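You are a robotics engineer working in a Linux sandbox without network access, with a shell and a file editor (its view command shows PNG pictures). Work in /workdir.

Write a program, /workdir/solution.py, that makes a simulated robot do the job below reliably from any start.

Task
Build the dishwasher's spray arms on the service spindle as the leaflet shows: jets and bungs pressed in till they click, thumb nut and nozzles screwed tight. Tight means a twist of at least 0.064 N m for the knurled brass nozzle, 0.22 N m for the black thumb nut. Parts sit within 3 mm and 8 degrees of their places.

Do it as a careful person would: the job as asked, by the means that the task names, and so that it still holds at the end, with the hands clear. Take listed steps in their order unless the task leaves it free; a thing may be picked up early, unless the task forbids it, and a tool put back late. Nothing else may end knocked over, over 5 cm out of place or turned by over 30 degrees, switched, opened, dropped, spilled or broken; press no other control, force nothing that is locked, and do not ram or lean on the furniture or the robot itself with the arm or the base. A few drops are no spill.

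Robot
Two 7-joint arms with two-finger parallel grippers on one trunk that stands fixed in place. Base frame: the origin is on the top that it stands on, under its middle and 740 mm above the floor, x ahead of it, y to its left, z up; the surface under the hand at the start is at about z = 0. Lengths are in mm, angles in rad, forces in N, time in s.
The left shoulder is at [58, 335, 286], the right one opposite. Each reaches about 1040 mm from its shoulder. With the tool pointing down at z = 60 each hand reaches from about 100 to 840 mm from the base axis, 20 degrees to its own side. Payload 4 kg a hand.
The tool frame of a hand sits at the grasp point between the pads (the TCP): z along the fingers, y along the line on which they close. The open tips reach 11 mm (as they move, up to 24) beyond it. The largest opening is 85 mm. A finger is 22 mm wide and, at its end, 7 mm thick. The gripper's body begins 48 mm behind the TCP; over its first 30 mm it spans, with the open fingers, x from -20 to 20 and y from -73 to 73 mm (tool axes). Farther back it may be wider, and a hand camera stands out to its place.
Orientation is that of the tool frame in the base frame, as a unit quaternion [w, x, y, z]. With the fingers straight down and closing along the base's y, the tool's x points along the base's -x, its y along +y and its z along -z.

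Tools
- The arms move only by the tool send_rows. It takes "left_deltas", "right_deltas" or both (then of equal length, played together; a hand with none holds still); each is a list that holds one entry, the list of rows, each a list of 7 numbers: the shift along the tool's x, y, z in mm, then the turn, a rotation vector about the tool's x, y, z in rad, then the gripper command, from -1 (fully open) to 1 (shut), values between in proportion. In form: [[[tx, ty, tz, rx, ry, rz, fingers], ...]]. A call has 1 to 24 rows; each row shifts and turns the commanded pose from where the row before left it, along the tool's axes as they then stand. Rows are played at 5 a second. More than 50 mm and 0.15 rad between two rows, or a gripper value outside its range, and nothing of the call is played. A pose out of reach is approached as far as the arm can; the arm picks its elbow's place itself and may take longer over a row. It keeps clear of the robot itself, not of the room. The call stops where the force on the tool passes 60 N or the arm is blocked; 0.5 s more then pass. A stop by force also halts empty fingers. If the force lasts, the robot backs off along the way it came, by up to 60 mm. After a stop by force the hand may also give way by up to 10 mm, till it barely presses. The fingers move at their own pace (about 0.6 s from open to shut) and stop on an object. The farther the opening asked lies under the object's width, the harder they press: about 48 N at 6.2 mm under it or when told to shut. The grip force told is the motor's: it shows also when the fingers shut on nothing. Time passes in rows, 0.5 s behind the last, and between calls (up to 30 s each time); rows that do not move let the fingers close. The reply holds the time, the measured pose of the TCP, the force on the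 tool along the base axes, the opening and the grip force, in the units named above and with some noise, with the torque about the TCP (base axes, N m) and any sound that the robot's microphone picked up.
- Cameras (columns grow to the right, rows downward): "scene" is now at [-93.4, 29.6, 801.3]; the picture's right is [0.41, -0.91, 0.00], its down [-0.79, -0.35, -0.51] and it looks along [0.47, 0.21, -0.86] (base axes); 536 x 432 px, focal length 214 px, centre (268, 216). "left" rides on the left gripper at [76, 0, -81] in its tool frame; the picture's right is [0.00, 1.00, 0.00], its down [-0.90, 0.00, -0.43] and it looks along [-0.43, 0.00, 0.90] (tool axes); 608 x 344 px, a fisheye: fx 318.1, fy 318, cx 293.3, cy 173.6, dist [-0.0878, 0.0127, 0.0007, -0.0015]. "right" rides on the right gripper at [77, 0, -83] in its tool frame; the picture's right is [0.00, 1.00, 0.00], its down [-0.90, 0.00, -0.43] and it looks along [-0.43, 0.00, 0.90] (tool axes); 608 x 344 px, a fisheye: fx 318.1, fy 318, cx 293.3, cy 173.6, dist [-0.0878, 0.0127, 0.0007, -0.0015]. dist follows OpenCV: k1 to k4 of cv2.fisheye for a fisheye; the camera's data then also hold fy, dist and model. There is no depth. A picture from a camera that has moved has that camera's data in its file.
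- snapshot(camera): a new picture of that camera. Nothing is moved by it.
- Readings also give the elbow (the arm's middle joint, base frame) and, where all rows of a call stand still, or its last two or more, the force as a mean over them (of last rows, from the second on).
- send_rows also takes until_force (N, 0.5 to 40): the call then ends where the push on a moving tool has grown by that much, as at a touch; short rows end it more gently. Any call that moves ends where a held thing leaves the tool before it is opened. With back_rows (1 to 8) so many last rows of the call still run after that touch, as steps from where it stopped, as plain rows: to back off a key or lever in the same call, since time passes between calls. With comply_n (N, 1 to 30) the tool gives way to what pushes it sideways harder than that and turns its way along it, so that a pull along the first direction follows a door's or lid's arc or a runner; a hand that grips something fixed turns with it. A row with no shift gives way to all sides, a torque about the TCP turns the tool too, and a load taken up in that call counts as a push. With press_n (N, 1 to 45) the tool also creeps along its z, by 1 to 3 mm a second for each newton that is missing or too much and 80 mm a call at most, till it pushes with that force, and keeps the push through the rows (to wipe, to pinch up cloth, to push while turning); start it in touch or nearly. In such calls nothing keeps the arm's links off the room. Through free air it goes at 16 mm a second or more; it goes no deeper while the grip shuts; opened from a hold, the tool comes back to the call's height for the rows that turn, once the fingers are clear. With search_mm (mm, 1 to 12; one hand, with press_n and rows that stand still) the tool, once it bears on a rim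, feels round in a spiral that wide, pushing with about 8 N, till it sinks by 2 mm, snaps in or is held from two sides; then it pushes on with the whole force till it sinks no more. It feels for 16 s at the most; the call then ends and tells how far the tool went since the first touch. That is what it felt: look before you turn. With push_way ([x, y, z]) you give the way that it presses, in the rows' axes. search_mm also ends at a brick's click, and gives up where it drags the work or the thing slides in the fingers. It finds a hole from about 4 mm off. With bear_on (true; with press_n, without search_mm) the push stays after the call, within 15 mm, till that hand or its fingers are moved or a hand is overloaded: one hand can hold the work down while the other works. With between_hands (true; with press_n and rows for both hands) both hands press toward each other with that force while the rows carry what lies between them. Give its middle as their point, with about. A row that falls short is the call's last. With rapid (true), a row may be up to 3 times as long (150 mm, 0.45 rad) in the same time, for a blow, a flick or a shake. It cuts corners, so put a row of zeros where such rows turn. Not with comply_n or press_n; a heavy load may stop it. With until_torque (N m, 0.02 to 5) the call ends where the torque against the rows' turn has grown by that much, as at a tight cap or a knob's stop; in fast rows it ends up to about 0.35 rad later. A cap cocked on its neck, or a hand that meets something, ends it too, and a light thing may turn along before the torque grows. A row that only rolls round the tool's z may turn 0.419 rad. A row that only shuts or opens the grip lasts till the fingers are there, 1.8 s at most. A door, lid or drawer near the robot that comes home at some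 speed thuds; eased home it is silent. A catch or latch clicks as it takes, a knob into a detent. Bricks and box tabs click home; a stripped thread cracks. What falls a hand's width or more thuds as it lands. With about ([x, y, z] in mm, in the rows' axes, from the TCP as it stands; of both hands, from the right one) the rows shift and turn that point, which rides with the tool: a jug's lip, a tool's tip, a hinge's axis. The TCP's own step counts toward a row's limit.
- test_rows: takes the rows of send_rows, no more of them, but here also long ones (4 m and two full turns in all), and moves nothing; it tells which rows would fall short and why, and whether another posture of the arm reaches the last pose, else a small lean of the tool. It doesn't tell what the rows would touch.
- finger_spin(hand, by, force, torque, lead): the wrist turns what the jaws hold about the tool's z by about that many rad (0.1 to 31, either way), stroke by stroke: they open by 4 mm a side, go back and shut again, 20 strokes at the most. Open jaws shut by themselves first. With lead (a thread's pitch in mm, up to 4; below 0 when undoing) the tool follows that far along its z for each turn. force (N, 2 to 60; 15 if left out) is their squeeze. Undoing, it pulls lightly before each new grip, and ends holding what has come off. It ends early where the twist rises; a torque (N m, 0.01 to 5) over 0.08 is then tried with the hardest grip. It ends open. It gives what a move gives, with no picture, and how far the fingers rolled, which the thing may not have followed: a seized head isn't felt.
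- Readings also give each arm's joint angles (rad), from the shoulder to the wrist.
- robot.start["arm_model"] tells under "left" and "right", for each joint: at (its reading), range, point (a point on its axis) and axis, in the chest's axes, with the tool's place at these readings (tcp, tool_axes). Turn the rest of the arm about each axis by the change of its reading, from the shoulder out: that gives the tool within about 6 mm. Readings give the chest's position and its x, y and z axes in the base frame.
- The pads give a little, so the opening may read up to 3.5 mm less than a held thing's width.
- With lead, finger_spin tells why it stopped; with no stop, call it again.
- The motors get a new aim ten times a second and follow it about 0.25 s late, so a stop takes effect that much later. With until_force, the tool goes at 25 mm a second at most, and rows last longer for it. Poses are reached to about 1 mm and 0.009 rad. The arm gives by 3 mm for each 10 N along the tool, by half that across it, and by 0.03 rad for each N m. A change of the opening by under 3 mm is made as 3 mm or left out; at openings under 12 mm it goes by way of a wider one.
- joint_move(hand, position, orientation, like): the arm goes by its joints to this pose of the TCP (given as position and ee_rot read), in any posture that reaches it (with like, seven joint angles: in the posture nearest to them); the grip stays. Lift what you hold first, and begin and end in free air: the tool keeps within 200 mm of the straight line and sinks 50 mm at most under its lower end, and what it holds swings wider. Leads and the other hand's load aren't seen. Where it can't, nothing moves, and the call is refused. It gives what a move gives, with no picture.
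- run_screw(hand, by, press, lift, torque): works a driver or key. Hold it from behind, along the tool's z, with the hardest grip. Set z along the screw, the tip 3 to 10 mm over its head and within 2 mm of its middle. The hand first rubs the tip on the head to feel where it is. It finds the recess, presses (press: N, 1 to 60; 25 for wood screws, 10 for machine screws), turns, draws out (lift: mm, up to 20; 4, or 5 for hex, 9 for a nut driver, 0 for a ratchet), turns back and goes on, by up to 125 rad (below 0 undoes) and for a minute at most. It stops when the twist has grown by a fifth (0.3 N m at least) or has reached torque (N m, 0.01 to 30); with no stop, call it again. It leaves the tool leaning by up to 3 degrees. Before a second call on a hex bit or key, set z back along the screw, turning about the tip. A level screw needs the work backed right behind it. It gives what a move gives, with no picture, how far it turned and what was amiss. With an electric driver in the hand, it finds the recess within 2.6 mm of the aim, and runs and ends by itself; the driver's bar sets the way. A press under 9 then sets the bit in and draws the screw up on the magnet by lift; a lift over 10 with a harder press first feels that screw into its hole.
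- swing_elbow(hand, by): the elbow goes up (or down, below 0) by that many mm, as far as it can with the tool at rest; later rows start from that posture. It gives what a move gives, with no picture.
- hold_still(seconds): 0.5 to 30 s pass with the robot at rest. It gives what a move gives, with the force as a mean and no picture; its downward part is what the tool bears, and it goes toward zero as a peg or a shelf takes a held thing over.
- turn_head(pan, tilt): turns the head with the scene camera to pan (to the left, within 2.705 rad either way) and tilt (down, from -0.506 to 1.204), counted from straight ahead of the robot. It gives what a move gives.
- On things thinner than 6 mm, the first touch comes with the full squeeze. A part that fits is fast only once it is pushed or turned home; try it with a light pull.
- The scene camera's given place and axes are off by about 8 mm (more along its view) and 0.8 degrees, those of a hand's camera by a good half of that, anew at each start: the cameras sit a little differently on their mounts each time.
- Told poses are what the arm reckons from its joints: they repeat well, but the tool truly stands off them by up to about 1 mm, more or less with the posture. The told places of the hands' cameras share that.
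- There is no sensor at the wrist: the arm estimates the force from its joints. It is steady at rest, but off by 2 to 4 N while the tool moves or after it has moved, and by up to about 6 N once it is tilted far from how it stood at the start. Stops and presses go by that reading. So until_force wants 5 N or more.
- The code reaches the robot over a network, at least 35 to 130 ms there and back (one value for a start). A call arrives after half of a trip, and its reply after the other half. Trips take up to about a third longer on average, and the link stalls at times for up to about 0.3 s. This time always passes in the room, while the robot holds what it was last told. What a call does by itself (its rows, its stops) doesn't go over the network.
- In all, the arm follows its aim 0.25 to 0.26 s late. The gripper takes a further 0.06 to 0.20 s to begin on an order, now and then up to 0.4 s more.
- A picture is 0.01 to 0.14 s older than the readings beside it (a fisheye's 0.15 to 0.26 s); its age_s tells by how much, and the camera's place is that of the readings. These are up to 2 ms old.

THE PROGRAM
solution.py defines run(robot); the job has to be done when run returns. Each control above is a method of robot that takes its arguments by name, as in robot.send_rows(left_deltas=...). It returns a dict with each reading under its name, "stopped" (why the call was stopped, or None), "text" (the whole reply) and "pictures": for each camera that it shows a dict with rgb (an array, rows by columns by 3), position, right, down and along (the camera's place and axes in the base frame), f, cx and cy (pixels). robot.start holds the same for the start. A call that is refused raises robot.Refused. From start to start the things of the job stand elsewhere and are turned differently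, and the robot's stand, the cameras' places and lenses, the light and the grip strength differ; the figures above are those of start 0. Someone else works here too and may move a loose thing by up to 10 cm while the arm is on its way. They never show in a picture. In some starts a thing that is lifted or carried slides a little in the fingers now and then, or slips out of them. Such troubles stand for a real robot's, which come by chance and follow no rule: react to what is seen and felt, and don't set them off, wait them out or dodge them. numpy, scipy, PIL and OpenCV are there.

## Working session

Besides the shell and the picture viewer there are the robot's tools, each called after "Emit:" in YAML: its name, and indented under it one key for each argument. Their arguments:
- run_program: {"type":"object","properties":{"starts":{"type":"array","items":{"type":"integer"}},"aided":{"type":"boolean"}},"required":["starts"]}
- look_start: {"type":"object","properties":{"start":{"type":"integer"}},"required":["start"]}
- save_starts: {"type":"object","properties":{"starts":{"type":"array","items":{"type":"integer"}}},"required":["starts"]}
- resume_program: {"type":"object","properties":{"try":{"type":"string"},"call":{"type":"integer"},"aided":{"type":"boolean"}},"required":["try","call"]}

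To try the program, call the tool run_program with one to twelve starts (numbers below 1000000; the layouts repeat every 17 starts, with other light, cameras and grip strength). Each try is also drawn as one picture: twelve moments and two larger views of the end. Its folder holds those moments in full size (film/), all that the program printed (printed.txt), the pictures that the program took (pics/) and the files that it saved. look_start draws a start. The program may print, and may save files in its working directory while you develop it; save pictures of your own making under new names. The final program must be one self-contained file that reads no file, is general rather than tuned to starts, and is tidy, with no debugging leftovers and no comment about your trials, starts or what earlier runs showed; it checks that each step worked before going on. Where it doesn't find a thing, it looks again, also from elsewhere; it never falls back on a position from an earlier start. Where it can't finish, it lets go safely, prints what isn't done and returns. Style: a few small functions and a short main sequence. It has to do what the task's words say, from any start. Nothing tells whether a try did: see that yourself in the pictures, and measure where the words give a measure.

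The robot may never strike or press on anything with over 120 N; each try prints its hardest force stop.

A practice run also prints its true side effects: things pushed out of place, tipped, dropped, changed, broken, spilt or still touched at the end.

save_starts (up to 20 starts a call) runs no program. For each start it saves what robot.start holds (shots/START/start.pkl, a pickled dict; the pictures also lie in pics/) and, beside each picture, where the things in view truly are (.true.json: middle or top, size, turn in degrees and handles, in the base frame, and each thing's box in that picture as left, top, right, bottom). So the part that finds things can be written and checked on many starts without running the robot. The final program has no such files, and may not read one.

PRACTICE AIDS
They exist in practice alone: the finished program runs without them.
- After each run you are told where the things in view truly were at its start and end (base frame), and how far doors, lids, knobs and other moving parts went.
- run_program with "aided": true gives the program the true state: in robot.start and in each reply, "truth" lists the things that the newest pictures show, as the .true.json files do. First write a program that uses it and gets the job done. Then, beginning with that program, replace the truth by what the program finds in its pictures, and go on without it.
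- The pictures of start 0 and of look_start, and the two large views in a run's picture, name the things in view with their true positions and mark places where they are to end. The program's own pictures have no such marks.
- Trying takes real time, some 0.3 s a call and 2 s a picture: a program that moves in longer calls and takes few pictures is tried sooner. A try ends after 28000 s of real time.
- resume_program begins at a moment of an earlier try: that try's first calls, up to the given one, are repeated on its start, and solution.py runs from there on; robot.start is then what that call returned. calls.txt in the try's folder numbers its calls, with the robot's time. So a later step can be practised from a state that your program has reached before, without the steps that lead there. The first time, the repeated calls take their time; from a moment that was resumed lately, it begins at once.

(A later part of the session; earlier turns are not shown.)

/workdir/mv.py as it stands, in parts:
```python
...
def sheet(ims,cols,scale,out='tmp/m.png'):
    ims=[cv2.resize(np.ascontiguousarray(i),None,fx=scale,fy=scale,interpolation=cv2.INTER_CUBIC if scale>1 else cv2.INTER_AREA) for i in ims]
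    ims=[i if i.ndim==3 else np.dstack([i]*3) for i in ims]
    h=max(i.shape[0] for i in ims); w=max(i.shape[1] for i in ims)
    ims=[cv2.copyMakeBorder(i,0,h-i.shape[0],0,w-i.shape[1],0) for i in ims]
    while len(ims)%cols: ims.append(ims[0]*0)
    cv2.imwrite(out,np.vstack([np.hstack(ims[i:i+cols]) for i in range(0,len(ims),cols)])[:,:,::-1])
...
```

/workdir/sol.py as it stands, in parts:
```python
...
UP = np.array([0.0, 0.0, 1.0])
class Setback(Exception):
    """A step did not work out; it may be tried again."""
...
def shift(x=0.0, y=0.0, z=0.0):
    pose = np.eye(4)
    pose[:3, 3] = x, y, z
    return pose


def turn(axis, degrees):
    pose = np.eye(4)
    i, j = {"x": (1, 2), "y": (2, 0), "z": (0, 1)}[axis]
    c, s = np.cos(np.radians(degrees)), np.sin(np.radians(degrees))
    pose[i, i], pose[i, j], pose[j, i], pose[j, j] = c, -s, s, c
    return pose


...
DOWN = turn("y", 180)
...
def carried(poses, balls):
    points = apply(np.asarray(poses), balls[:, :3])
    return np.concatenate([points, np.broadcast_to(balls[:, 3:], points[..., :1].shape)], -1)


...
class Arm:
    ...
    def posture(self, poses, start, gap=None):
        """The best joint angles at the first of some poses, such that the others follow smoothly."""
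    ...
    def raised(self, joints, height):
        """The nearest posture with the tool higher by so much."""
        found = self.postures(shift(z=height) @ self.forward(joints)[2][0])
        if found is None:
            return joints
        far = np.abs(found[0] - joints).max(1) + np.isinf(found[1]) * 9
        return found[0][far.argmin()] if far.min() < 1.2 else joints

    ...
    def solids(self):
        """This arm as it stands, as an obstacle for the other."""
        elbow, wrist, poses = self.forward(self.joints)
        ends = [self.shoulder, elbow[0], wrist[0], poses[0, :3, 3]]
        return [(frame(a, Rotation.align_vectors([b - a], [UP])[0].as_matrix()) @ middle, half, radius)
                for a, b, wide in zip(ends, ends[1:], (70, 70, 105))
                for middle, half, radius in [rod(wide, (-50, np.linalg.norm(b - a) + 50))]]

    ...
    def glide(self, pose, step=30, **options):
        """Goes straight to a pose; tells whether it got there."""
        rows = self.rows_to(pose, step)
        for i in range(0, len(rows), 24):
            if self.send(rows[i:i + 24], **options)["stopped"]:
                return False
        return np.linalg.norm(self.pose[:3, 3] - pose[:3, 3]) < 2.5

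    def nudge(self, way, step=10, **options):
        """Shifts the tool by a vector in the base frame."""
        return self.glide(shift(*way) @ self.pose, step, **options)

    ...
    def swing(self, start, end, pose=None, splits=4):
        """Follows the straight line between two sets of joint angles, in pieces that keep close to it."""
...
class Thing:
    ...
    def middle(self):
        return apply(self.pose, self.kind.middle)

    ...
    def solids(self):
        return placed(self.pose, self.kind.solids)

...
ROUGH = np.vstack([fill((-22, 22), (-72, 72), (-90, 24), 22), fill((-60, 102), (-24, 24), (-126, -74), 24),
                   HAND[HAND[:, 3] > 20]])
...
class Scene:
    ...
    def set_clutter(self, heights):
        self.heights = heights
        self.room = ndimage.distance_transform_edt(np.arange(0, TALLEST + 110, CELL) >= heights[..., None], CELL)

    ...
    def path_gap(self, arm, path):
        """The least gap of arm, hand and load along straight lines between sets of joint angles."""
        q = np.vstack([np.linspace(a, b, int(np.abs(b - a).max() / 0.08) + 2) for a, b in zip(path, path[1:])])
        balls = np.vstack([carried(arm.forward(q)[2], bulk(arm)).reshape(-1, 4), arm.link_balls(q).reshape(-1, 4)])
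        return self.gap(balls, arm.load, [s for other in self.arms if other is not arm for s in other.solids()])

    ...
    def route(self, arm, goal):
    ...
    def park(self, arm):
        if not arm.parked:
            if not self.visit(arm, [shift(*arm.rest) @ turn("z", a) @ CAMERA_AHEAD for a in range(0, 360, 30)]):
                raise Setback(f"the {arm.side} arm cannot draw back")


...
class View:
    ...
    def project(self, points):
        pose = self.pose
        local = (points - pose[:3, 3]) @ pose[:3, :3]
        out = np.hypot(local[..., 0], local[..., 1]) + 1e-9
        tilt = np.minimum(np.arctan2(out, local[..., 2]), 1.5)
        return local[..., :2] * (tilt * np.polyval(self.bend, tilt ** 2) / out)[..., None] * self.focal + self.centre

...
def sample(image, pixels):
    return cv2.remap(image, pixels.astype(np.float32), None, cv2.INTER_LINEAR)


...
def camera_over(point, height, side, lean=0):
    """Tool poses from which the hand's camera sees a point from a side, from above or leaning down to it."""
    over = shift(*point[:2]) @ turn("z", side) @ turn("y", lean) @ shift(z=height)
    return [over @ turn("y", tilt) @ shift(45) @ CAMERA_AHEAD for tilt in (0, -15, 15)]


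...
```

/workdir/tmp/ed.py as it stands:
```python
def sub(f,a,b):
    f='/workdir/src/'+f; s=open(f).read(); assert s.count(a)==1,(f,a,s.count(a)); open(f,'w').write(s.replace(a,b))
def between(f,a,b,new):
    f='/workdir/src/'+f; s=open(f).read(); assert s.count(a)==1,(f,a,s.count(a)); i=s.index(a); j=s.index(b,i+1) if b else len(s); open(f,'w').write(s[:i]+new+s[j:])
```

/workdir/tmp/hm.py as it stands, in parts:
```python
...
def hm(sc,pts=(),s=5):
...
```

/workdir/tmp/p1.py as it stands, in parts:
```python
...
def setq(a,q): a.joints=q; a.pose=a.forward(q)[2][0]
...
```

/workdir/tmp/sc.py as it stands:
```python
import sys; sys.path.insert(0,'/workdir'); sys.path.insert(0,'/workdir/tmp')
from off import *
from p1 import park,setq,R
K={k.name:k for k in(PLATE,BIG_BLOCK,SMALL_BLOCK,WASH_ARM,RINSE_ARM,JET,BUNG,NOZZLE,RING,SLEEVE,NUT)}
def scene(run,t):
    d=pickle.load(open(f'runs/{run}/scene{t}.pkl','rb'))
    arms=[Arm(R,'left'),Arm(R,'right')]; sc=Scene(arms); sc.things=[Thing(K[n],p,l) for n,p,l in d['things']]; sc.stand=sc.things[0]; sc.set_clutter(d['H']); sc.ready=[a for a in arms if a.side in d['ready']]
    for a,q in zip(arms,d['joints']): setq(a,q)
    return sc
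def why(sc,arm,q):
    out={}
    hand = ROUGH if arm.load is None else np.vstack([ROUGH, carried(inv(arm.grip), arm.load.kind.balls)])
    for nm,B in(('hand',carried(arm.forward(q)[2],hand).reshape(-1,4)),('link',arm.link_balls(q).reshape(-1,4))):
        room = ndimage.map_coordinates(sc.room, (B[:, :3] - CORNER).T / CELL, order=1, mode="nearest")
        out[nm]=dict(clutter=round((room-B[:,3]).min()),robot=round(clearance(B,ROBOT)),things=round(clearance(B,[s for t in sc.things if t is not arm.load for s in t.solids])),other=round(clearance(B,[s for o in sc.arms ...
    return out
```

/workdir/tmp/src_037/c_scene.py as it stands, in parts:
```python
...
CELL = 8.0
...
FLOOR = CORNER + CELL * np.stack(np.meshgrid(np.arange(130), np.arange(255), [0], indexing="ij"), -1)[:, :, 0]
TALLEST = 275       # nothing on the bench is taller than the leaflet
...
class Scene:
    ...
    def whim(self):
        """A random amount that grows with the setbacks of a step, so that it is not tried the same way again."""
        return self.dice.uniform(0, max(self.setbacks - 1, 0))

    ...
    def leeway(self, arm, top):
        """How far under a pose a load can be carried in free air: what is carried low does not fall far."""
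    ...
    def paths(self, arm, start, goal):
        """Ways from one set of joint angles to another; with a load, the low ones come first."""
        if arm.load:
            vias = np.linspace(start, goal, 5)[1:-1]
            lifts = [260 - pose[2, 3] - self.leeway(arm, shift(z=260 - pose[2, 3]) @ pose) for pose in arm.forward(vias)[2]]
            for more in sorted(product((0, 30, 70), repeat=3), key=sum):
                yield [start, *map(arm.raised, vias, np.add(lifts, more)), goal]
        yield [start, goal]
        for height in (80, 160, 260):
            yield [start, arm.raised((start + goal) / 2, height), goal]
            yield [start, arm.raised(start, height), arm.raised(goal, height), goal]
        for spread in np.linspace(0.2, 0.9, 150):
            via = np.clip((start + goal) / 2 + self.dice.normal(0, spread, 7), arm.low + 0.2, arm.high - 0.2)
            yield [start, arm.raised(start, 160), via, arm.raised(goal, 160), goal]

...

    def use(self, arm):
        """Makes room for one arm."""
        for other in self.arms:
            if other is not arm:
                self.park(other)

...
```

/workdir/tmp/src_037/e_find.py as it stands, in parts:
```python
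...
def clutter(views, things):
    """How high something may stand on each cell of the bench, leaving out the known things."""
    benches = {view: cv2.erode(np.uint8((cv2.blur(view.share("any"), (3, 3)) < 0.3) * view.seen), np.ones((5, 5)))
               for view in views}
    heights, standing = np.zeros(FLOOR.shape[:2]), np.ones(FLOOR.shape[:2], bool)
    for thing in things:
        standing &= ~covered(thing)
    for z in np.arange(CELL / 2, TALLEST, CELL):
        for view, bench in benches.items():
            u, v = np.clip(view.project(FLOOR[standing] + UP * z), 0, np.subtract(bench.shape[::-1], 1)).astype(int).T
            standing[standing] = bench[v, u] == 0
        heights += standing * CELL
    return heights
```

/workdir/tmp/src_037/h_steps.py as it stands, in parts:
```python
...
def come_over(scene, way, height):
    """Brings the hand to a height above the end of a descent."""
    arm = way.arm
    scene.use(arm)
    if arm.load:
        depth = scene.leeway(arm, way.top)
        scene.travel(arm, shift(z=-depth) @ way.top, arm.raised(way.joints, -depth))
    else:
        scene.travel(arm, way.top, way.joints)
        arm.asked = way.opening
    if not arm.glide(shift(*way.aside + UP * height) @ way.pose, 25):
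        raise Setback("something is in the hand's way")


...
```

```bash
cd /workdir && cat tmp/hm.py tmp/q6.py tmp/q8.py tmp/q1.py; cat off.py vw.py lg.sh; cat tmp/p1.py; cat tmp/v1.py
```

```text
# height map picture of a scene
from sc import *
def hm(sc,pts=(),s=5):
    H=np.clip(sc.heights/TALLEST*255,0,255).astype(np.uint8); im=cv2.applyColorMap(cv2.resize(H,None,fx=s,fy=s,interpolation=cv2.INTER_NEAREST),cv2.COLORMAP_VIRIDIS)[...,::-1].copy()
    px=lambda p:(int(((p[1]-CORNER[1])/CELL+.5)*s),int(((p[0]-CORNER[0])/CELL+.5)*s))
    for t in sc.things:
        c=apply(t.pose,np.vstack(t.kind.pieces)); cv2.polylines(im,[cv2.convexHull(np.array([px(p) for p in c]))],True,(255,255,255))
    for p in pts: cv2.circle(im,px(p),4,(255,0,0),-1)
    for x in range(0,900,100): cv2.putText(im,str(x),(0,px([x,0])[1]),0,.4,(255,0,0))
    for y in range(-800,1200,200): cv2.putText(im,str(y),(px([0,y])[0],12),0,.4,(255,0,0))
    return im
from hm import *
sc=scene('037_start111',517); arm=sc.arms[0]
seat=leaflet()[7]; th=[t for t in sc.things if t.kind is JET and t.loose][0]
sc.margin=0; c=plan_moving(sc,th,seat); sc.margin=4
print(c.take.top[:3,3],c.take.joints, arm.joints)
for q in (arm.joints,c.take.joints): print(sc.path_gap(arm,[q,q]), why(sc,arm,np.array([q])))
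sheet([hm(sc,[c.take.top[:3,3],arm.pose[:3,3]])],1,1)
import sys; sys.path.insert(0,'/workdir')
from vw import *
def settled(kind,x,y,a,tilt):
    pose = turn("y", -tilt) @ shift(*-kind.middle)
    return shift(x, y, -apply(pose, np.vstack(kind.pieces))[:, 2].min()) @ turn("z", a + 180) @ pose
ims=[]
for run,t0,t1,kind,p in (('037_start100',1468,1534,NOZZLE,(255,93)),('035_start23',4430,4500,NOZZLE,(503,618)),('035_start23',4525,4615,NOZZLE,(229,608)),('035_start23',2862,2895,BUNG,(209,493))):
    V=views(run,t0,t1); sh=clearest(V,kind.colour,np.array([*p,11.]),4); out=[]
    for tilt in (0,25,32,39,46,53,61,75,90,120,135,150,180):
        r=[(match(kind,q,sh),q) for a in range(0,360,45) for q in [fit(kind,settled(kind,*p,a,tilt),sh,(6,4,3,1.5))]]
        s,q=max(r,key=lambda x:x[0]); out.append((round(s,2),tilt,q))
    print(run,t0,[o[:2] for o in out]); q=max(out,key=lambda o:o[0])[2]
    ims+=[crop(v,[(kind,q)],[*p,11],28,4) for v in (list(sh)*2)[:4]]
sheet(ims,8,.75)
from sc import *
import time
sc=scene('035_start18',565)
for t in sc.things: print(t.kind.name,t.middle.round(),round(t.pose[2,2],2))
print([a.side for a in sc.ready])
th=[t for t in sc.things if t.kind is WASH_ARM][0]
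seat=leaflet()[1]
takes=[]
for grip in moving_grips(th.kind,th.pose):
    for arm in sc.ready:
        take=descent_to(sc,arm,grip,th.kind,th.pose,th)
        if take: takes.append((take.cost,grip,take))
print(len(takes),[ (round(c,1),t.arm.side) for c,g,t in takes])
first,later=leaving_attitudes(th)
print('seatings',len(seatings(sc,seat,later)))
for c,grip,take in sorted(takes,key=lambda o:o[0])[:4]:
    n=m=k=0
    for grounds in islice(free_grounds(sc,take.arm,th),0,90,3):
        for g in grounds:
            n+=1
            l=descent_to(sc,take.arm,grip,th.kind,g@first,th,take.joints)
            m+=l is not None
            if not l:
                p=g@first@grip.pose
                if k<2: k+=1; print('  pose',p[:3,3].round(),'z',p[:3,2].round(2),'gap',sc.gap(carried(p,hand_balls(round(grip.width+7))),th), 'post',take.arm.posture([p],take.joints)[1])
    print(take.arm.side,'grounds',n,'leaves',m)
# offline helpers
import os; os.system('sh /workdir/build.sh')
from sol import *
import pickle,glob,time
from mv import sheet
np.set_printoptions(precision=2,suppress=True,linewidth=170)
class Stub:
    def __init__(s,side): s.side=side; s.lens=np.eye(4)
def load(f):
    raw=pickle.load(open(f,'rb')); arms={k:Stub(k) for k in('left','right')}; V=[]; T={}
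    for r in raw:
        a=arms[r['side']]; a.pose=r['pose']; a.opening=r['w']; v=View(a,r['pic']); v.rgb=r['pic']['rgb']; V.append(v)
        v.tag=r.get('tag'); v.t=r.get('t'); v.truth=r['truth']
        for t in r['truth'] or []: T[(t['name'],*t['centre'])]=t
    return V,arms,list(T.values())
def draw(v,things,im=None,s=1):
    im=cv2.resize(v.rgb if im is None else im,None,fx=s,fy=s,interpolation=cv2.INTER_CUBIC).copy()
    for k,p in things:
        _,px,w=outline(v,k,p)
        for (u,x),d in zip(px,w):
            cv2.circle(im,(int(((u+.5)*s-.5)*16),int(((x+.5)*s-.5)*16)),8,(255,0,255),-1,cv2.LINE_AA,4)
    return im
def crop(v,things,pt,r=40,s=4,im=None):
    big=draw(v,things,im,s); u,w=((v.project(np.array([pt],float))[0]+.5)*s).astype(int); big=cv2.copyMakeBorder(big,*[r*s*3]*4,0)
    u=np.clip(u,-r*s,big.shape[1]-7*r*s); w=np.clip(w,-r*s,big.shape[0]-7*r*s)
    return big[w+2*r*s:w+4*r*s,u+2*r*s:u+4*r*s]
def cmp(th,T):
    c=[t for t in T if th.kind.name in t['name']]
    m=th.middle; tilt=angle(th.pose[:3,2],UP); hd=heading(-th.pose[:3,2]) if th.kind.round else heading(th.pose[:3,0])
    s='%-14s %s tilt %3.0f hd %4.0f'%(th.kind.name,m.round(1),tilt,hd)
    if c:
        t=min(c,key=lambda t:np.linalg.norm(t['centre']-m)); s+='  err %s tilt %d yaw %d'%((m-t['centre']).round(1),t['tilt'],t['yaw'])
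    return s
STARTS=(17,18,20,21,23,26,28,32)
# vw.py run t0 t1 [kind]: views between two times
import sys; from off import *
def views(run,t0,t1):
    raw=pickle.load(open(f'runs/{run}/views.pkl','rb')); L={r['side']:r['lens'] for r in raw}; out=[]
    arms={k:Stub(k) for k in L}
    for r in raw:
        if t0<=r['time']<=t1:
            a=arms[r['side']]; a.lens=L[r['side']]; a.pose=r['pose']; a.opening=r['w']; v=View(a,r['pic']); v.rgb=r['pic']['rgb']; v.truth=r['truth']; v.tool=r['pose']; v.t=r['time']; out.append(v)
    return out
if __name__=='__main__':
    ims=[]; a=sys.argv[1:]
    for i in range(0,len(a),3): ims+=[v.rgb for v in views(a[i],float(a[i+1]),float(a[i+2]))]
    sheet(ims,min(len(ims),3),1 if len(ims)<3 else .8)
#!/bin/sh
# lg.sh run from to : compact log between two times
awk -v a=$2 -v b=$3 '$1+0>=a && $1+0<=b' runs/$1/log.txt | grep -v 'look -> view' | sed -e 's/send_ //' -e "s/{'until_force': 8}/uf/" -e 's/stopped in row [0-9]* ([a-z]* hand)://' -e 's/  */ /g' -e 's/\[ /[/g' | cut -c1-${4:-230}
# offline planner test on surveyed layouts
import sys; sys.path.insert(0,'/workdir'); sys.path.insert(0,'/workdir/tmp')
from cal import *
class R: start=pickle.load(open('shots/0/start.pkl','rb'))
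def mk(s):
    f=f'tmp/scene{s}.pkl'
    if not os.path.exists(f):
        V,arms,T=cal(s); S=[v for v in V if v.tag in('survey','cal')]
        st=Thing(PLATE,arms['left'].plate,False); things=[st]
        for k,n in((BIG_BLOCK,1),(SMALL_BLOCK,1),(WASH_ARM,1),(RINSE_ARM,1),(JET,6),(BUNG,2),(NOZZLE,2),(RING,1),(SLEEVE,1),(NUT,1)):
            fo=detect(k,n,S,things,lambda x,y:abs(y-st.pose[1,3])<520 and x<620)
            for th in fo: th.loose=k.colour!='wood'
            things+=fo
        pickle.dump(([(t.kind.name,t.pose,t.loose) for t in things],clutter(S,things)),open(f,'wb'))
    th,H=pickle.load(open(f,'rb')); K={k.name:k for k in(PLATE,BIG_BLOCK,SMALL_BLOCK,WASH_ARM,RINSE_ARM,JET,BUNG,NOZZLE,RING,SLEEVE,NUT)}
    arms=[Arm(R,'left'),Arm(R,'right')]; sc=Scene(arms); sc.things=[Thing(K[n],p,l) for n,p,l in th]; sc.stand=sc.things[0]; sc.set_clutter(H)
    sc.ready=arms if sc.stand.middle[1]<400 else arms[:1]
    for a in arms: park(sc,a)
    return sc
def park(sc,a):
    best=min((a.posture([shift(*a.rest)@turn('z',t)@CAMERA_AHEAD],a.joints) for t in range(0,360,30)),key=lambda x:x[1]); setq(a,best[0])
def setq(a,q): a.joints=q; a.pose=a.forward(q)[2][0]
def go(sc,d):
    if d.arm.load:
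        a=d.arm; print("      leeway",a.low0,sc.leeway(a,d.top),end=" "); setq(a,a.raised(a.joints,-a.low0)); g=a.raised(d.joints,-sc.leeway(a,d.top)); p=sc.route(a,g); print([int(a.forward(q)[2][0,2,3]) for q in p])
    for o in sc.arms:
        if o is not d.arm: park(sc,o)
    try: n=len(sc.route(d.arm,d.joints))
    except Setback: n='NOROUTE'
    setq(d.arm,d.joints); return n
def do(sc,c,tag,t):
    a=c.take.arm; n1=go(sc,c.take); a.load,a.grip=c.thing,c.grip.pose; a.low0=sc.leeway(a,c.take.top); n2=go(sc,c.leave); a.load=None
    print('  %-5s %-13s %-5s at %s tilt %3.0f/%3.0f grip %.1f cost %.1f/%.1f open %.0f/%.0f route %s/%s  %.1fs'%(tag,c.thing.kind.name,a.side,c.thing.middle.round(),angle(c.take.pose[:3,2],-UP),angle(c.leave.pose[:3,2],-UP),c.grip.cost,c.take.cost,c.leave.cost,c.take.opening-c.grip.width,c.leave.opening-c.grip.width,n1,n2,time.time()-t))
    c.thing.pose=c.leave.pose@inv(c.grip.pose)
def play(sc):
    for th in sc.things:
        if th.loose and sc.stand.inside(th.middle)>-5:
            t=time.time(); c=plan_moving(sc,th,[q for q in leaflet() if q.kind is th.kind][-1])
            if c: do(sc,c,'clear',t)
            else: print('  CANNOT CLEAR',th.kind.name,th.middle-sc.stand.middle,heading(th.pose[:3,2]))
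    for seat in leaflet():
        for i in range(3):
            t=time.time(); ths=[x for x in sc.things if x.loose and x.kind is seat.kind]; c=plan_building(sc,seat,ths)
            if c: do(sc,c,'build',t); c.thing.loose=False; c.thing.pose=seat.pose(sc.stand,seat.home); break
            c=next(filter(None,(plan_moving(sc,x,seat) for x in ths)),None)
            if c: do(sc,c,'move',t)
            else: print('  STUCK',seat.kind.name,seat.x,seat.y,[x.middle for x in ths]); break
        else: print('  FAILED',seat.kind.name,seat.x,seat.y)
if __name__=='__main__':
    for s in map(int,sys.argv[1:]): print('---',s,Y[s]); play(mk(s))
# survey detection on the pictures of whole runs, against the truth told at the start
import sys,re; sys.path.insert(0,'/workdir')
from vw import *
import json
for run in sys.argv[1:]:
    L=open(f'runs/{run}/log.txt').read(); t=float(re.search(r'([\d.]+) survey ->',L)[1]); V=views(run,0,t)
    old=re.findall(r'^      (\D+) \[(.*?)\] tilt (\d+) hd (\S+)',L,re.M)
    sc=Scene([]); find_stand(sc,V); sc.set_clutter(clutter(V,sc.things))
    for v in V: v.hide(sc.fixtures)
    t0=time.time()
    for kind,count in STOCK.items(): sc.things+=detect(kind,count,V,sc.things,partial(in_work_area,sc,sc.stand.middle,np.inf))
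    out=[]
    for n,p,tl,hd in old:
        p=np.array(p.split(),float); c=min((x for x in sc.things if x.kind.name==n),key=lambda x:np.linalg.norm(x.middle-p),default=None)
        if c is None: out.append(f'{n} MISSING'); continue
        h=heading(-c.pose[:3,2]); d=np.linalg.norm(c.middle-p); dh=abs((h-float(hd)+180)%360-180)*(c.kind.round and int(tl)>45)
        if d>1.2 or dh>8: out.append('%s %s d %.1f hd %s->%.0f'%(n,p,d,hd,h))
    print(run,len(old),len(sc.things),out,'%.0fs'%(time.time()-t0))
```

```bash
cd /workdir && cat > tmp/q9.py <<'E'
from hm import *
sheet([hm(scene('037_start111',517),s=4),hm(scene('037_start109',1352),s=4),hm(scene('037_start105',327),s=4)],1,.75)
E
python3 tmp/q9.py; cat mv.py | head -20
```

```text
import sys,pickle,cv2,numpy as np
def sheet(ims,cols,scale,out='tmp/m.png'):
    ims=[cv2.resize(np.ascontiguousarray(i),None,fx=scale,fy=scale,interpolation=cv2.INTER_CUBIC if scale>1 else cv2.INTER_AREA) for i in ims]
    ims=[i if i.ndim==3 else np.dstack([i]*3) for i in ims]
    h=max(i.shape[0] for i in ims); w=max(i.shape[1] for i in ims)
    ims=[cv2.copyMakeBorder(i,0,h-i.shape[0],0,w-i.shape[1],0) for i in ims]
    while len(ims)%cols: ims.append(ims[0]*0)
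    cv2.imwrite(out,np.vstack([np.hstack(ims[i:i+cols]) for i in range(0,len(ims),cols)])[:,:,::-1])
if __name__=='__main__':
    v=pickle.load(open(sys.argv[1],'rb')); sheet([x['pic']['rgb'] for x in v],3,1)
```

View /workdir/tmp/m.png

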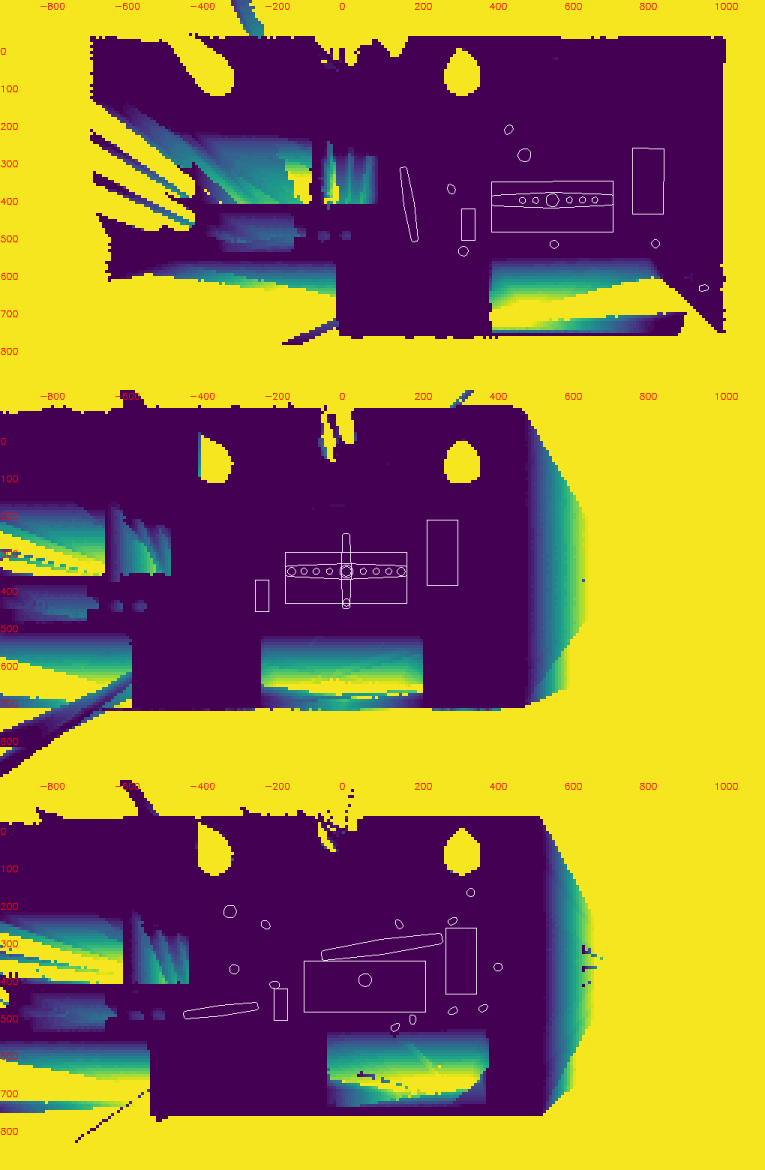

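```bash
cd /workdir && cat > tmp/r9.py <<'E'
# route failure rate between plausible poses
from sc import *
import time
rng=np.random.default_rng(1)
def goals(sc,arm,n):
    out=[]; y=sc.stand.middle[1]
    gap=partial(sc.gap,more=[s for o in sc.arms if o is not arm for s in o.solids()])
    while len(out)<n:
        p=np.array([rng.uniform(100,620),y+rng.uniform(-420,420),0]); k=rng.integers(3)
        if k==0: pose=camera_over(p,rng.choice([200,280]),rng.uniform(0,360),rng.choice([0,0,40]))[rng.integers(3)]
        else: pose=shift(p[0],p[1],rng.uniform(165,190))@turn('z',rng.uniform(0,360))@turn('y',rng.choice([0,0,20,45,58,65,80]))@DOWN
        if gap(carried(pose,ROUGH))<8: continue
        q,c=arm.posture([pose],arm.joints,gap)
        if q is not None: out.append(q)
    return out
for run,t in (('037_start111',517),('037_start109',1352),('037_start105',327)):
    sc=scene(run,t)
    if len(sys.argv)>1:
        H=sc.heights.copy(); H[:,(H==0).sum(0)<10]=0; sc.set_clutter(H)
    for arm in sc.ready:
        for a in sc.arms: park(sc,a)
        arm.nudge=lambda *a,**k:None
        G=goals(sc,arm,61); bad=0; tight=0; t0=time.time(); cnt=[]
        P=sc.paths
        for a,b in zip(G,G[1:]):
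            setq(arm,a); n=[0]
            def paths(*x):
                for p in P(*x): n[0]+=1; yield p
            sc.paths=paths
            try: p=sc.route(arm,b); tight+=sc.path_gap(arm,p)<8
            except Setback: bad+=1
            cnt.append(n[0])
        sc.paths=P
        print(run,arm.side,'fail',bad,'tight',tight,'random',sum(c>10 for c in cnt),'%.0fs'%(time.time()-t0))
E
python3 tmp/r9.py & python3 tmp/r9.py 1 > tmp/r9b.txt; wait; cat tmp/r9b.txt
```

```text
037_start111 left fail 0 tight 2 random 2 3s
037_start109 left fail 0 tight 0 random 2 3s
037_start109 right fail 0 tight 0 random 1 1s
037_start105 left fail 0 tight 0 random 0 1s
037_start105 right fail 0 tight 0 random 0 1s
037_start111 left fail 0 tight 2 random 2 3s
037_start109 left fail 0 tight 0 random 2 3s
037_start109 right fail 0 tight 0 random 1 1s
037_start105 left fail 0 tight 0 random 0 1s
037_start105 right fail 0 tight 0 random 0 1s
```

```bash
cd /workdir && grep -h -B6 "no free way" runs/037_start109/log.txt runs/037_start105/log.txt runs/037_start111/log.txt | cut -c1-220 | head -70
```

```text
 1346.2 look -> view 49 (0.0s)
 1346.2 !! SETBACK the nozzle does not lie as it did
 1348.1    #562 send_ l  [  90.4 -169.8   83.6] F [-1.8 -1.4 -2. ] w 25.6 g0 
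 1350.2    #563 send_ l  [  90.  -169.5  177.8] F [-1.3 -1.5 -2.1] w 25.6 g0 
 1350.2 seek ('nozzle', array([  99.5, -163.3,    9.4]))
 1352.8    #564 send_ l  [  90.1 -169.9  227.6] F [-0.8 -0.6 -2.5] w 85.2 g0 
 1352.8 !! SETBACK no free way for the left arm
 1352.8 seek ('nozzle', array([  99.5, -163.3,    9.4]))
 1354.9    #565 send_ l  [  89.9 -169.6  278.1] F [-2.4 -1.5 -3.1] w 85.2 g0 
 1354.9 !! SETBACK no free way for the left arm
 1354.9 seek ('nozzle', array([  99.5, -163.3,    9.4]))
 1356.4    #566 send_ l  [  90.1 -169.7  277.7] F [-2.2 -1.4 -3.2] w 85.2 g0 
 1356.4 !! SETBACK no free way for the left arm
 1356.4 seek ('nozzle', array([  99.5, -163.3,    9.4]))
 1358.0    #567 send_ l  [  90.1 -169.7  277.7] F [-2.5 -1.6 -3.2] w 85.2 g0 
 1358.0 !! SETBACK no free way for the left arm
--
  279.9    #139 send_ r  [179.6 100.6 211.2] F [2.  0.4 0.4] w 84.9 g0 
  279.9 look -> view 26 (0.0s)
  288.5    #141 joint r  [251.8  81.7 211.5] F [ 0.6  1.9 -0.3] w 84.9 g0 
  289.3    #142 send_ r  [251.8  81.6 211.5] F [ 0.7  1.9 -0.4] w 84.9 g0 
  289.3 look -> view 27 (0.0s)
  293.2    #144 send_ r  [251.   81.9 261.8] F [ 1.1  0.4 -1. ] w 84.9 g0 
  293.2 !! SETBACK no free way for the right arm
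--
  511.7 fit_part ('jet', 0, -113)
  511.7 plan_building -> None (0.6s)
  511.7 plan_moving -> None (0.3s)
  511.7 plan_moving -> jet [623.7 973.3   8. ] tilt 90 hd 93.4 by left tilt 55/55 grip 3.3 cost 4.1/6.6 spare 14/14 to [243.9 706.2  24. ] (1.0s)
  511.7 take [611.  968.7  24. ]
  517.1    #281 send_ l  [503.7 887.6 260.7] F [ 0.9 -0.6 -1.8] w 85.3 g0 
  517.1 !! SETBACK no free way for the left arm
  517.1 fit_part ('jet', 0, -113)
  517.1 plan_building -> None (0.6s)
  517.1 plan_moving -> None (0.3s)
  517.1 plan_moving -> jet [623.7 973.3   8. ] tilt 90 hd 93.4 by left tilt 55/55 grip 3.3 cost 4.6/7.5 spare 14/14 to [243.9 706.2  24. ] (1.0s)
  517.1 take [611.  968.7  24. ]
  521.5    #282 send_ l  [503.  886.4 290.2] F [ 1.2 -0.9 -2.3] w 85.3 g0 left hand out of reach, approached as far as the arm can: row 2 (row 2: joint 4 at its end (1 is at the shoulder); short by 21.0 mm and 0.0 rad)
  521.5 !! SETBACK no free way for the left arm
  521.5 fit_part ('jet', 0, -113)
  521.5 plan_building -> None (0.5s)
  521.5 plan_moving -> None (0.3s)
  521.5 plan_moving -> jet [623.7 973.3   8. ] tilt 90 hd 93.4 by left tilt 55/55 grip 3.3 cost 4.5/9.1 spare 14/14 to [243.9 706.2  24. ] (1.0s)
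  521.5 take [611.  968.7  24. ]
  525.3    #283 send_ l  [502.9 886.4 290.1] F [ 1.2 -0.9 -2.4] w 85.3 g0 
  525.3 !! SETBACK no free way for the left arm
  525.3 fit_part ('jet', 0, -113)
  525.3 plan_building -> None (0.6s)
  525.3 plan_moving -> None (0.4s)
  525.3 plan_moving -> jet [623.7 973.3   8. ] tilt 90 hd 93.4 by left tilt 55/55 grip 3.3 cost 4.9/10.1 spare 14/14 to [243.9 706.2  24. ] (1.0s)
  525.3 take [611.  968.7  24. ]
  529.1    #284 send_ l  [502.9 886.4 290.1] F [ 1.2 -0.8 -2.4] w 85.3 g0 
  529.1 !! SETBACK no free way for the left arm
  529.1 fit_part ('jet', 0, -113)
  529.1 plan_building -> None (0.5s)
  529.1 plan_moving -> None (0.3s)
  529.1 plan_moving -> jet [623.7 973.3   8. ] tilt 90 hd 93.4 by left tilt 55/55 grip 3.3 cost 4.8/11.5 spare 14/14 to [243.9 706.2  24. ] (1.1s)
  529.1 take [611.  968.7  24. ]
  532.9    #285 send_ l  [502.9 886.4 290.1] F [ 1.2 -0.8 -2.5] w 85.3 g0 
  532.9 !! SETBACK no free way for the left arm
  532.9 fit_part ('jet', 0, -113)
  532.9 plan_building -> None (0.5s)
  532.9 plan_moving -> None (0.3s)
  532.9 plan_moving -> jet [623.7 973.3   8. ] tilt 90 hd 93.4 by left tilt 55/55 grip 3.3 cost 6.3/8.9 spare 7/14 to [232.4 730.7  24. ] (1.1s)
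  532.9 take [612.6 965.1  24. ]
  536.9    #286 send_ l  [502.9 886.4 290.1] F [ 1.1 -0.9 -2.5] w 85.3 g0 
  536.9 !! SETBACK no free way for the left arm
  536.9 fit_part ('jet', 0, -113)
  536.9 plan_building -> None (0.6s)
  536.9 plan_moving -> None (0.3s)
```

```bash
cd /workdir && cat > tmp/e1.py <<'E'
from ed import *
between('c_scene.py','        for spread in np.linspace(0.2, 0.9, 150):','    def use(self, arm):','''        for share, bend in product((1, 0.5, 0), (1.2, 0.7)):
            yield [start, *([(q[0] + q[2]) * share, 0.1, 0, bend, *q[4:]] for q in (start, goal)), goal]
        for spread in np.linspace(0.2, 0.9, 150):
            via = np.clip((start + goal) / 2 + self.dice.normal(0, spread, 7), arm.low + 0.2, arm.high - 0.2)
            yield [start, arm.raised(start, 160), via, arm.raised(goal, 160), goal]

    def route(self, arm, goal):
        """A free way for an arm to some joint angles, or None."""
        need = min(22 if arm.load is None else 16, *(self.path_gap(arm, [q, q]) - 3 for q in (arm.joints, goal)))
        best, widest = None, 3
        for path in map(np.array, self.paths(arm, arm.joints, goal)):
            gap = self.path_gap(arm, path)
            if gap > need:
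                return path
            if gap > widest:
                best, widest = path, gap
        return best

    def travel(self, arm, pose, joints):
        """Takes the tool through free air to a pose; tells whether there was a way."""
        path = self.route(arm, joints)
        if path is None:
            arm.nudge(UP * 50 * (arm.pose[2, 3] < TALLEST), 25)
            return False
        for a, b in zip(path, path[1:-1]):
            arm.swing(a, b)
        arm.swing(*path[-2:], pose)
        return True

    def visit(self, arm, poses):
        """Goes to the handiest of some poses; tells whether there was one."""
        others = [s for other in self.arms if other is not arm for s in other.solids()]
        gap = partial(self.gap, skip=arm.load, more=others)
        plans = [(*arm.posture([pose], arm.joints, gap), pose) for pose in poses if gap(carried(pose, ROUGH)) > 15]
        plans.sort(key=lambda plan: plan[1] + self.whim())
        return any(self.travel(arm, pose, joints) for joints, _, pose in plans[:3] if joints is not None)

''')
between('h_steps.py','''    if arm.load:
        depth = scene.leeway(arm, way.top)''','    if not arm.glide(shift(*way.aside + UP * height)','''    depth = scene.leeway(arm, way.top) if arm.load else 0
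    if not scene.travel(arm, shift(z=-depth) @ way.top, arm.raised(way.joints, -depth) if depth else way.joints):
        raise Setback(f"no free way for the {arm.side} arm")
    if not arm.load:
        arm.asked = way.opening
''')
sub('e_find.py','''        heights += standing * CELL
    return heights''','''        heights += standing * CELL
    past_ends = np.sum(heights == 0, 0) < 10
    return np.where(past_ends & np.any([sample(view.seen, view.project(FLOOR)) for view in views], 0), 0, heights)''')
E
cd tmp && python3 e1.py && cd .. && cat > tmp/r10.py <<'E'
from sc import *
import time
for run,t,side,p in (('037_start109',1352,0,(99.5,-163.3,0)),('037_start109',1356,0,(99.5,-163.3,0)),('037_start105',293,1,(301,114,0)),('037_start111',517,0,(450,800,0))):
    sc=scene(run,t); H=sc.heights.copy(); H[:,(H==0).sum(0)<10]=0; sc.set_clutter(H); arm=sc.arms[side]
    print(run,arm.joints,arm.low,arm.high)
    gap=partial(sc.gap,more=[s for o in sc.arms if o is not arm for s in o.solids()]); P=sc.paths; out=[]
    for s in range(0,360,20):
        for pose in camera_over(np.array(p)+[40,0,0],200,s):
            q,c=arm.posture([pose],arm.joints,gap)
            if q is None or gap(carried(pose,ROUGH))<15: continue
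            n=[0]
            def paths(*x):
                for p in P(*x): n[0]+=1; yield p
            sc.paths=paths
            r=sc.route(arm,q); out.append(n[0] if r is not None else -1)
    print(out)
E
python3 tmp/r10.py
```

```text
037_start109 [ 1.15  0.75 -0.87  1.29  0.64  1.5   0.5 ] [-3.05 -2.2  -3.05  0.03 -3.05 -2.04 -3.05] [3.05 2.2  3.05 2.53 3.05 2.04 3.05]
[8, 8, 8, 8, 8, 8, 8, 8, 8, 8, 8, 8, 10, 1, 1, 1, 1, 1, 1, 1, 1, 1, 8, 8, 8, 8, 8, 8, 8, 8, 8, 8]
037_start109 [ 1.17  0.7  -0.88  1.18  0.61  1.62  0.55] [-3.05 -2.2  -3.05  0.03 -3.05 -2.04 -3.05] [3.05 2.2  3.05 2.53 3.05 2.04 3.05]
[8, 8, 4, 8, 8, 2, 8, 8, 1, 2, 8, 7, 1, 7, 1, 1, 1, 1, 1, 1, 1, 1, 1, 8, 8, 8, 8, 8, 8, 8, 8, 8, 8]
037_start105 [ 1.27  0.29 -0.02  1.7   0.26  1.02 -1.12] [-3.05 -2.2  -3.05  0.03 -3.05 -2.04 -3.05] [3.05 2.2  3.05 2.53 3.05 2.04 3.05]
[1, 1, 1, 1, 1, 1, 1, 1, 1, 1, 1, 1, 1, 1, 1, 1, 1, 1, 1, 1, 1, 1, 1, 1, 1, 1, 1, 1, 1, 1, 1, 1, 1, 1, 1, 1, 1, 1, 1, 1, 1, 1, 1, 1, 1, 1, 1, 1, 1, 1, 1, 1, 1, 1]
037_start111 [-0.76  1.04  0.24  0.34  0.02  1.64 -1.01] [-3.05 -2.2  -3.05  0.03 -3.05 -2.04 -3.05] [3.05 2.2  3.05 2.53 3.05 2.04 3.05]
[8, 5, 8, 8, 8, 3, 1, 1, 1, 1, 1, 1, 1, 1, 1, 1, 1, 1, 1, 1, 1, 1, 1, 1, 1, 1, 1, 1, 1, 1, 1, 1, 1, 1, 1, 1, 2, 8, 8, 3, 8, 1, 8]
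```

```bash
cd /workdir && cat > tmp/e2.py <<'E'
from ed import *
sub('c_scene.py','''        for share, bend in product((1, 0.5, 0), (1.2, 0.7)):
            yield [start, *([(q[0] + q[2]) * share, 0.1, 0, bend, *q[4:]] for q in (start, goal)), goal]''','''        for share, bend in product((1, 0.5, 0), (1.2, 0.7)):    # by way of a raised posture, turned to the front
            yield [start, *([q[0] * share, 0.1, q[2] * share, bend, *q[4:]] for q in (start, goal)), goal]''')
E
cd tmp && python3 e2.py && cd .. && python3 tmp/r10.py; python3 tmp/r9.py 1
```

```text
037_start109 [ 1.15  0.75 -0.87  1.29  0.64  1.5   0.5 ] [-3.05 -2.2  -3.05  0.03 -3.05 -2.04 -3.05] [3.05 2.2  3.05 2.53 3.05 2.04 3.05]
[10, 10, 10, 10, 10, 10, 10, 10, 10, 10, 10, 10, 10, 1, 1, 1, 1, 1, 1, 1, 1, 1, 10, 10, 10, 10, 10, 10, 10, 10, 10, 10]
037_start109 [ 1.17  0.7  -0.88  1.18  0.61  1.62  0.55] [-3.05 -2.2  -3.05  0.03 -3.05 -2.04 -3.05] [3.05 2.2  3.05 2.53 3.05 2.04 3.05]
[10, 10, 4, 10, 10, 2, 10, 10, 1, 2, 10, 7, 1, 7, 1, 1, 1, 1, 1, 1, 1, 1, 1, 10, 10, 10, 10, 10, 10, 10, 10, 10, 10]
037_start105 [ 1.27  0.29 -0.02  1.7   0.26  1.02 -1.12] [-3.05 -2.2  -3.05  0.03 -3.05 -2.04 -3.05] [3.05 2.2  3.05 2.53 3.05 2.04 3.05]
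[1, 1, 1, 1, 1, 1, 1, 1, 1, 1, 1, 1, 1, 1, 1, 1, 1, 1, 1, 1, 1, 1, 1, 1, 1, 1, 1, 1, 1, 1, 1, 1, 1, 1, 1, 1, 1, 1, 1, 1, 1, 1, 1, 1, 1, 1, 1, 1, 1, 1, 1, 1, 1, 1]
037_start111 [-0.76  1.04  0.24  0.34  0.02  1.64 -1.01] [-3.05 -2.2  -3.05  0.03 -3.05 -2.04 -3.05] [3.05 2.2  3.05 2.53 3.05 2.04 3.05]
[8, 5, 8, 8, 8, 3, 1, 1, 1, 1, 1, 1, 1, 1, 1, 1, 1, 1, 1, 1, 1, 1, 1, 1, 1, 1, 1, 1, 1, 1, 1, 1, 1, 1, 1, 1, 2, 8, 8, 3, 8, 1, 8]
037_start111 left fail 0 tight 2 random 2 3s
037_start109 left fail 0 tight 0 random 0 1s
037_start109 right fail 0 tight 0 random 0 1s
037_start105 left fail 0 tight 0 random 0 1s
037_start105 right fail 0 tight 0 random 0 1s
```

```bash
cd /workdir && ./lg.sh 037_start100 1440 1640 200 | cut -c1-210 | head -90
```

```text
 1444.0 #597 joint r [181.6 105. 200.4] F [-0.2 1.4 0.1] w 33.3 g0 
 1445.2 #598 r [181.6 105. 200.2] F [-0.2 1.4 0.3] w 85.2 g0 
 1451.4 #600 joint r [252.4 76.5 188.4] F [0.2 1.2 -0.2] w 85.2 g0 
 1452.2 #601 r [252.4 76.6 188.5] F [0.2 1.3 0. ] w 85.2 g0 
 1452.2 seek -> nozzle [214.6 65.3 9.3] tilt 90 hd -147.1 score 0.85 (0.8s)
 1452.2 fit_part ('nozzle', -83, 0)
 1452.2 plan_building -> nozzle [214.6 65.3 9.3] tilt 90 hd -147.1 by right tilt 21/69 grip 0.0 cost 0.6/0.8 spare 14/14 to [316.6 354.5 126.4] (1.2s)
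 1452.2 take [227.1 73.4 27.7]
 1456.7 #603 joint r [227.1 73.9 177.7] F [-0.4 1.2 -0.3] w 85.2 g0 
 1458.3 #604 r [227.3 72.7 72.6] F [0.6 1.4 -0.3] w 32.7 g0 
 1458.3 close_look -> nozzle [214.7 66.3 9.3] tilt 90 hd -147.2 moved [0.2 1. -0. ] (0.2s)
 1460.0 #606 r [227. 75.5 59. ] F [0.3 1. -0.9] w 32.7 g0 
 1462.3 #607 r uf [226.8 73.8 26.6] F [-0.4 0.5 -0.3] w 32.7 g0 
 1463.3 #608 r [226.7 74.1 26.8] F [-0.6 0.8 -0.1] w 18.9 g18 
 1464.3 #609 r [226.8 74.2 39.1] F [-0.4 0.2 -1.2] w 18.9 g18 
 1465.6 #610 r [227.1 73.9 78.2] F [-0.3 0.4 -1.5] w 16.5 g0 the held thing left the tool; the commanded pose is now the measured one
 1465.6 !! SETBACK the nozzle slipped
 1466.8 #611 r [227. 73.9 90. ] F [-0.9 0.6 -2. ] w 16.5 g0 
 1468.3 #612 r [227. 73.5 177.6] F [-1.1 1.5 -0.9] w 16.5 g0 
 1468.3 seek ('nozzle', array([214.6, 65.8, 59.8]))
 1474.1 #613 joint r [183.2 95.7 211.5] F [-1.2 0.4 0. ] w 16.5 g0 
 1476.0 #614 r [183.2 95.8 211.5] F [-1.3 0.7 -0.4] w 84.9 g0 
 1483.3 #616 joint r [256.8 77.7 188.5] F [-0.5 1. -0.3] w 84.9 g0 
 1484.2 #617 r [256.7 77.7 188.5] F [-0.5 1.4 -0.3] w 84.9 g0 
 1490.7 #619 joint r [181. 4.6 200.5] F [-2. 1.6 -0.7] w 84.9 g0 
 1491.6 #620 r [181. 4.6 200.5] F [-1.9 2.1 -0.6] w 84.9 g0 
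 1497.8 #622 joint r [253.8 -26.9 188.4] F [1.2 1.5 -0.5] w 84.9 g0 
 1498.6 #623 r [253.6 -26.8 188.3] F [1.3 1.3 -0.6] w 84.9 g0 
 1505.9 #625 joint r [179.4 201. 211.3] F [0.5 0. 0.7] w 84.9 g0 
 1506.7 #626 r [179.4 200.9 211.6] F [0.4 -0.1 0.8] w 84.9 g0 
 1514.0 #628 joint r [252.2 181.5 188.7] F [-0.9 1. -0.7] w 84.9 g0 
 1514.8 #629 r [252.2 181.4 188.4] F [-0.7 1.1 -0.6] w 84.9 g0 
 1514.8 seek -> nozzle [255.3 92.9 9.4] tilt 90 hd 47.3 score 0.75 (1.5s)
 1514.8 fit_part ('nozzle', -83, 0)
 1514.8 plan_building -> nozzle [255.3 92.9 9.4] tilt 90 hd 47.3 by left tilt 21/69 grip 0.0 cost 1.5/0.5 spare 14/14 to [310.7 388.5 126.4] (1.1s)
 1514.8 take [245.2 82. 27.8]
 1520.7 #631 joint r [546.3 -300.7 349.9] F [-0.2 2.9 0.8] w 84.9 g0 
 1524.6 #632 joint r [240.6 -700. 340.1] F [0.1 0.7 -0.5] w 84.9 g0 
 1528.0 #633 joint l [418.6 365.2 244.9] F [-1.1 -0.9 -0.8] w 33.3 g0 
 1531.5 #634 joint l [245.5 81.7 176.9] F [3.1 0.4 -2. ] w 33.3 g0 
 1533.2 #635 l [244.4 82.1 73.3] F [0.4 -1. 0.1] w 33.3 g0 
 1533.2 close_look -> nozzle [255.2 93.5 9.4] tilt 90 hd 48.8 moved [-0. 0.5 -0. ] (0.2s)
 1534.8 #637 l [245.6 82. 58.1] F [0. 0.7 -0.3] w 33.3 g0 
 1537.0 #638 l uf [245.4 82.6 28.5] F [1.5 -1.2 -1.2] w 33.3 g0 
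 1538.3 #639 l [245.7 82.2 28.7] F [0.9 0. -1.8] w 18.9 g20 
 1539.3 #640 l [245.4 82.1 40.8] F [1.7 -1.2 -1.8] w 18.9 g19 
 1540.3 #641 l [245.2 82.3 77.4] F [2. -0.2 -2. ] w 18.9 g19 
 1540.3 insert ('nozzle', -83, 0, array([310.7, 388.5, 126.4]))
 1543.1 #642 joint l [286.7 203.4 89.3] F [3. -0.7 -1.6] w 18.9 g20 
 1545.7 #643 joint l [272.2 278.8 99.8] F [2.7 -1.2 -2.5] w 18.9 g19 
 1548.2 #644 joint l [276.7 317.7 139.6] F [-0.4 2.5 -0.9] w 18.9 g19 
 1550.7 #645 joint l [311. 388.3 166.4] F [-0.6 -2. -0.1] w 18.9 g19 
 1551.7 #646 l [310.8 388.2 139.4] F [1.5 0. -0.2] w 18.9 g19 
 1553.3 #648 l [310.7 388.3 139.6] F [1.9 0.5 -0.9] w 18.9 g51 
 1555.1 #649 l uf [310.6 388.8 127.5] F [1.6 1.6 -0.1] w 18.9 g52 FORCE
 1556.2 #650 l uf [310.5 388.7 127.6] F [2.8 1.6 0.4] w 18.9 g52 FORCE
 1573.5 #651 l {'press_n': 12, 'search_mm': 7} [307.5 390.2 127.3] F [-0.4 -2.3 6.8] w 18.9 g51 the left tool went since the first touch: [-3.1, 1.4, -0.2]
 1574.6 #652 l uf [308.1 391. 127.5] F [-0.3 -0.7 0.3] w 18.9 g52 FORCE
 1575.7 #653 l [308.4 391.2 127. ] F [-0.6 0.4 -1. ] w 33.3 g0 
 1576.9 #654 l [308.5 391. 139.2] F [0. 1.8 -2.4] w 33.3 g0 
 1577.8 #655 l [308.3 391.4 162.9] F [0.1 1.3 -3.2] w 33.3 g0 
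 1577.8 screw_tight ('nozzle', -83, 0)
 1582.5 #656 joint l [288.8 376.5 222.3] F [2.2 0.3 -1.8] w 33.3 g0 
 1586.2 #657 joint l [307.1 370. 191.3] F [2.1 -0.1 -2.1] w 33.3 g0 
 1587.3 #658 l [308.2 370.6 161.5] F [0.6 -0.2 -1. ] w 33.3 g0 
 1589.5 #659 l uf [307.6 370.3 132.2] F [-0.4 -1.2 -1.3] w 33.3 g0 
 1590.8 #660 l [307.6 370.4 132.4] F [-0.4 -0.8 -0.7] w 21.3 g52 
```

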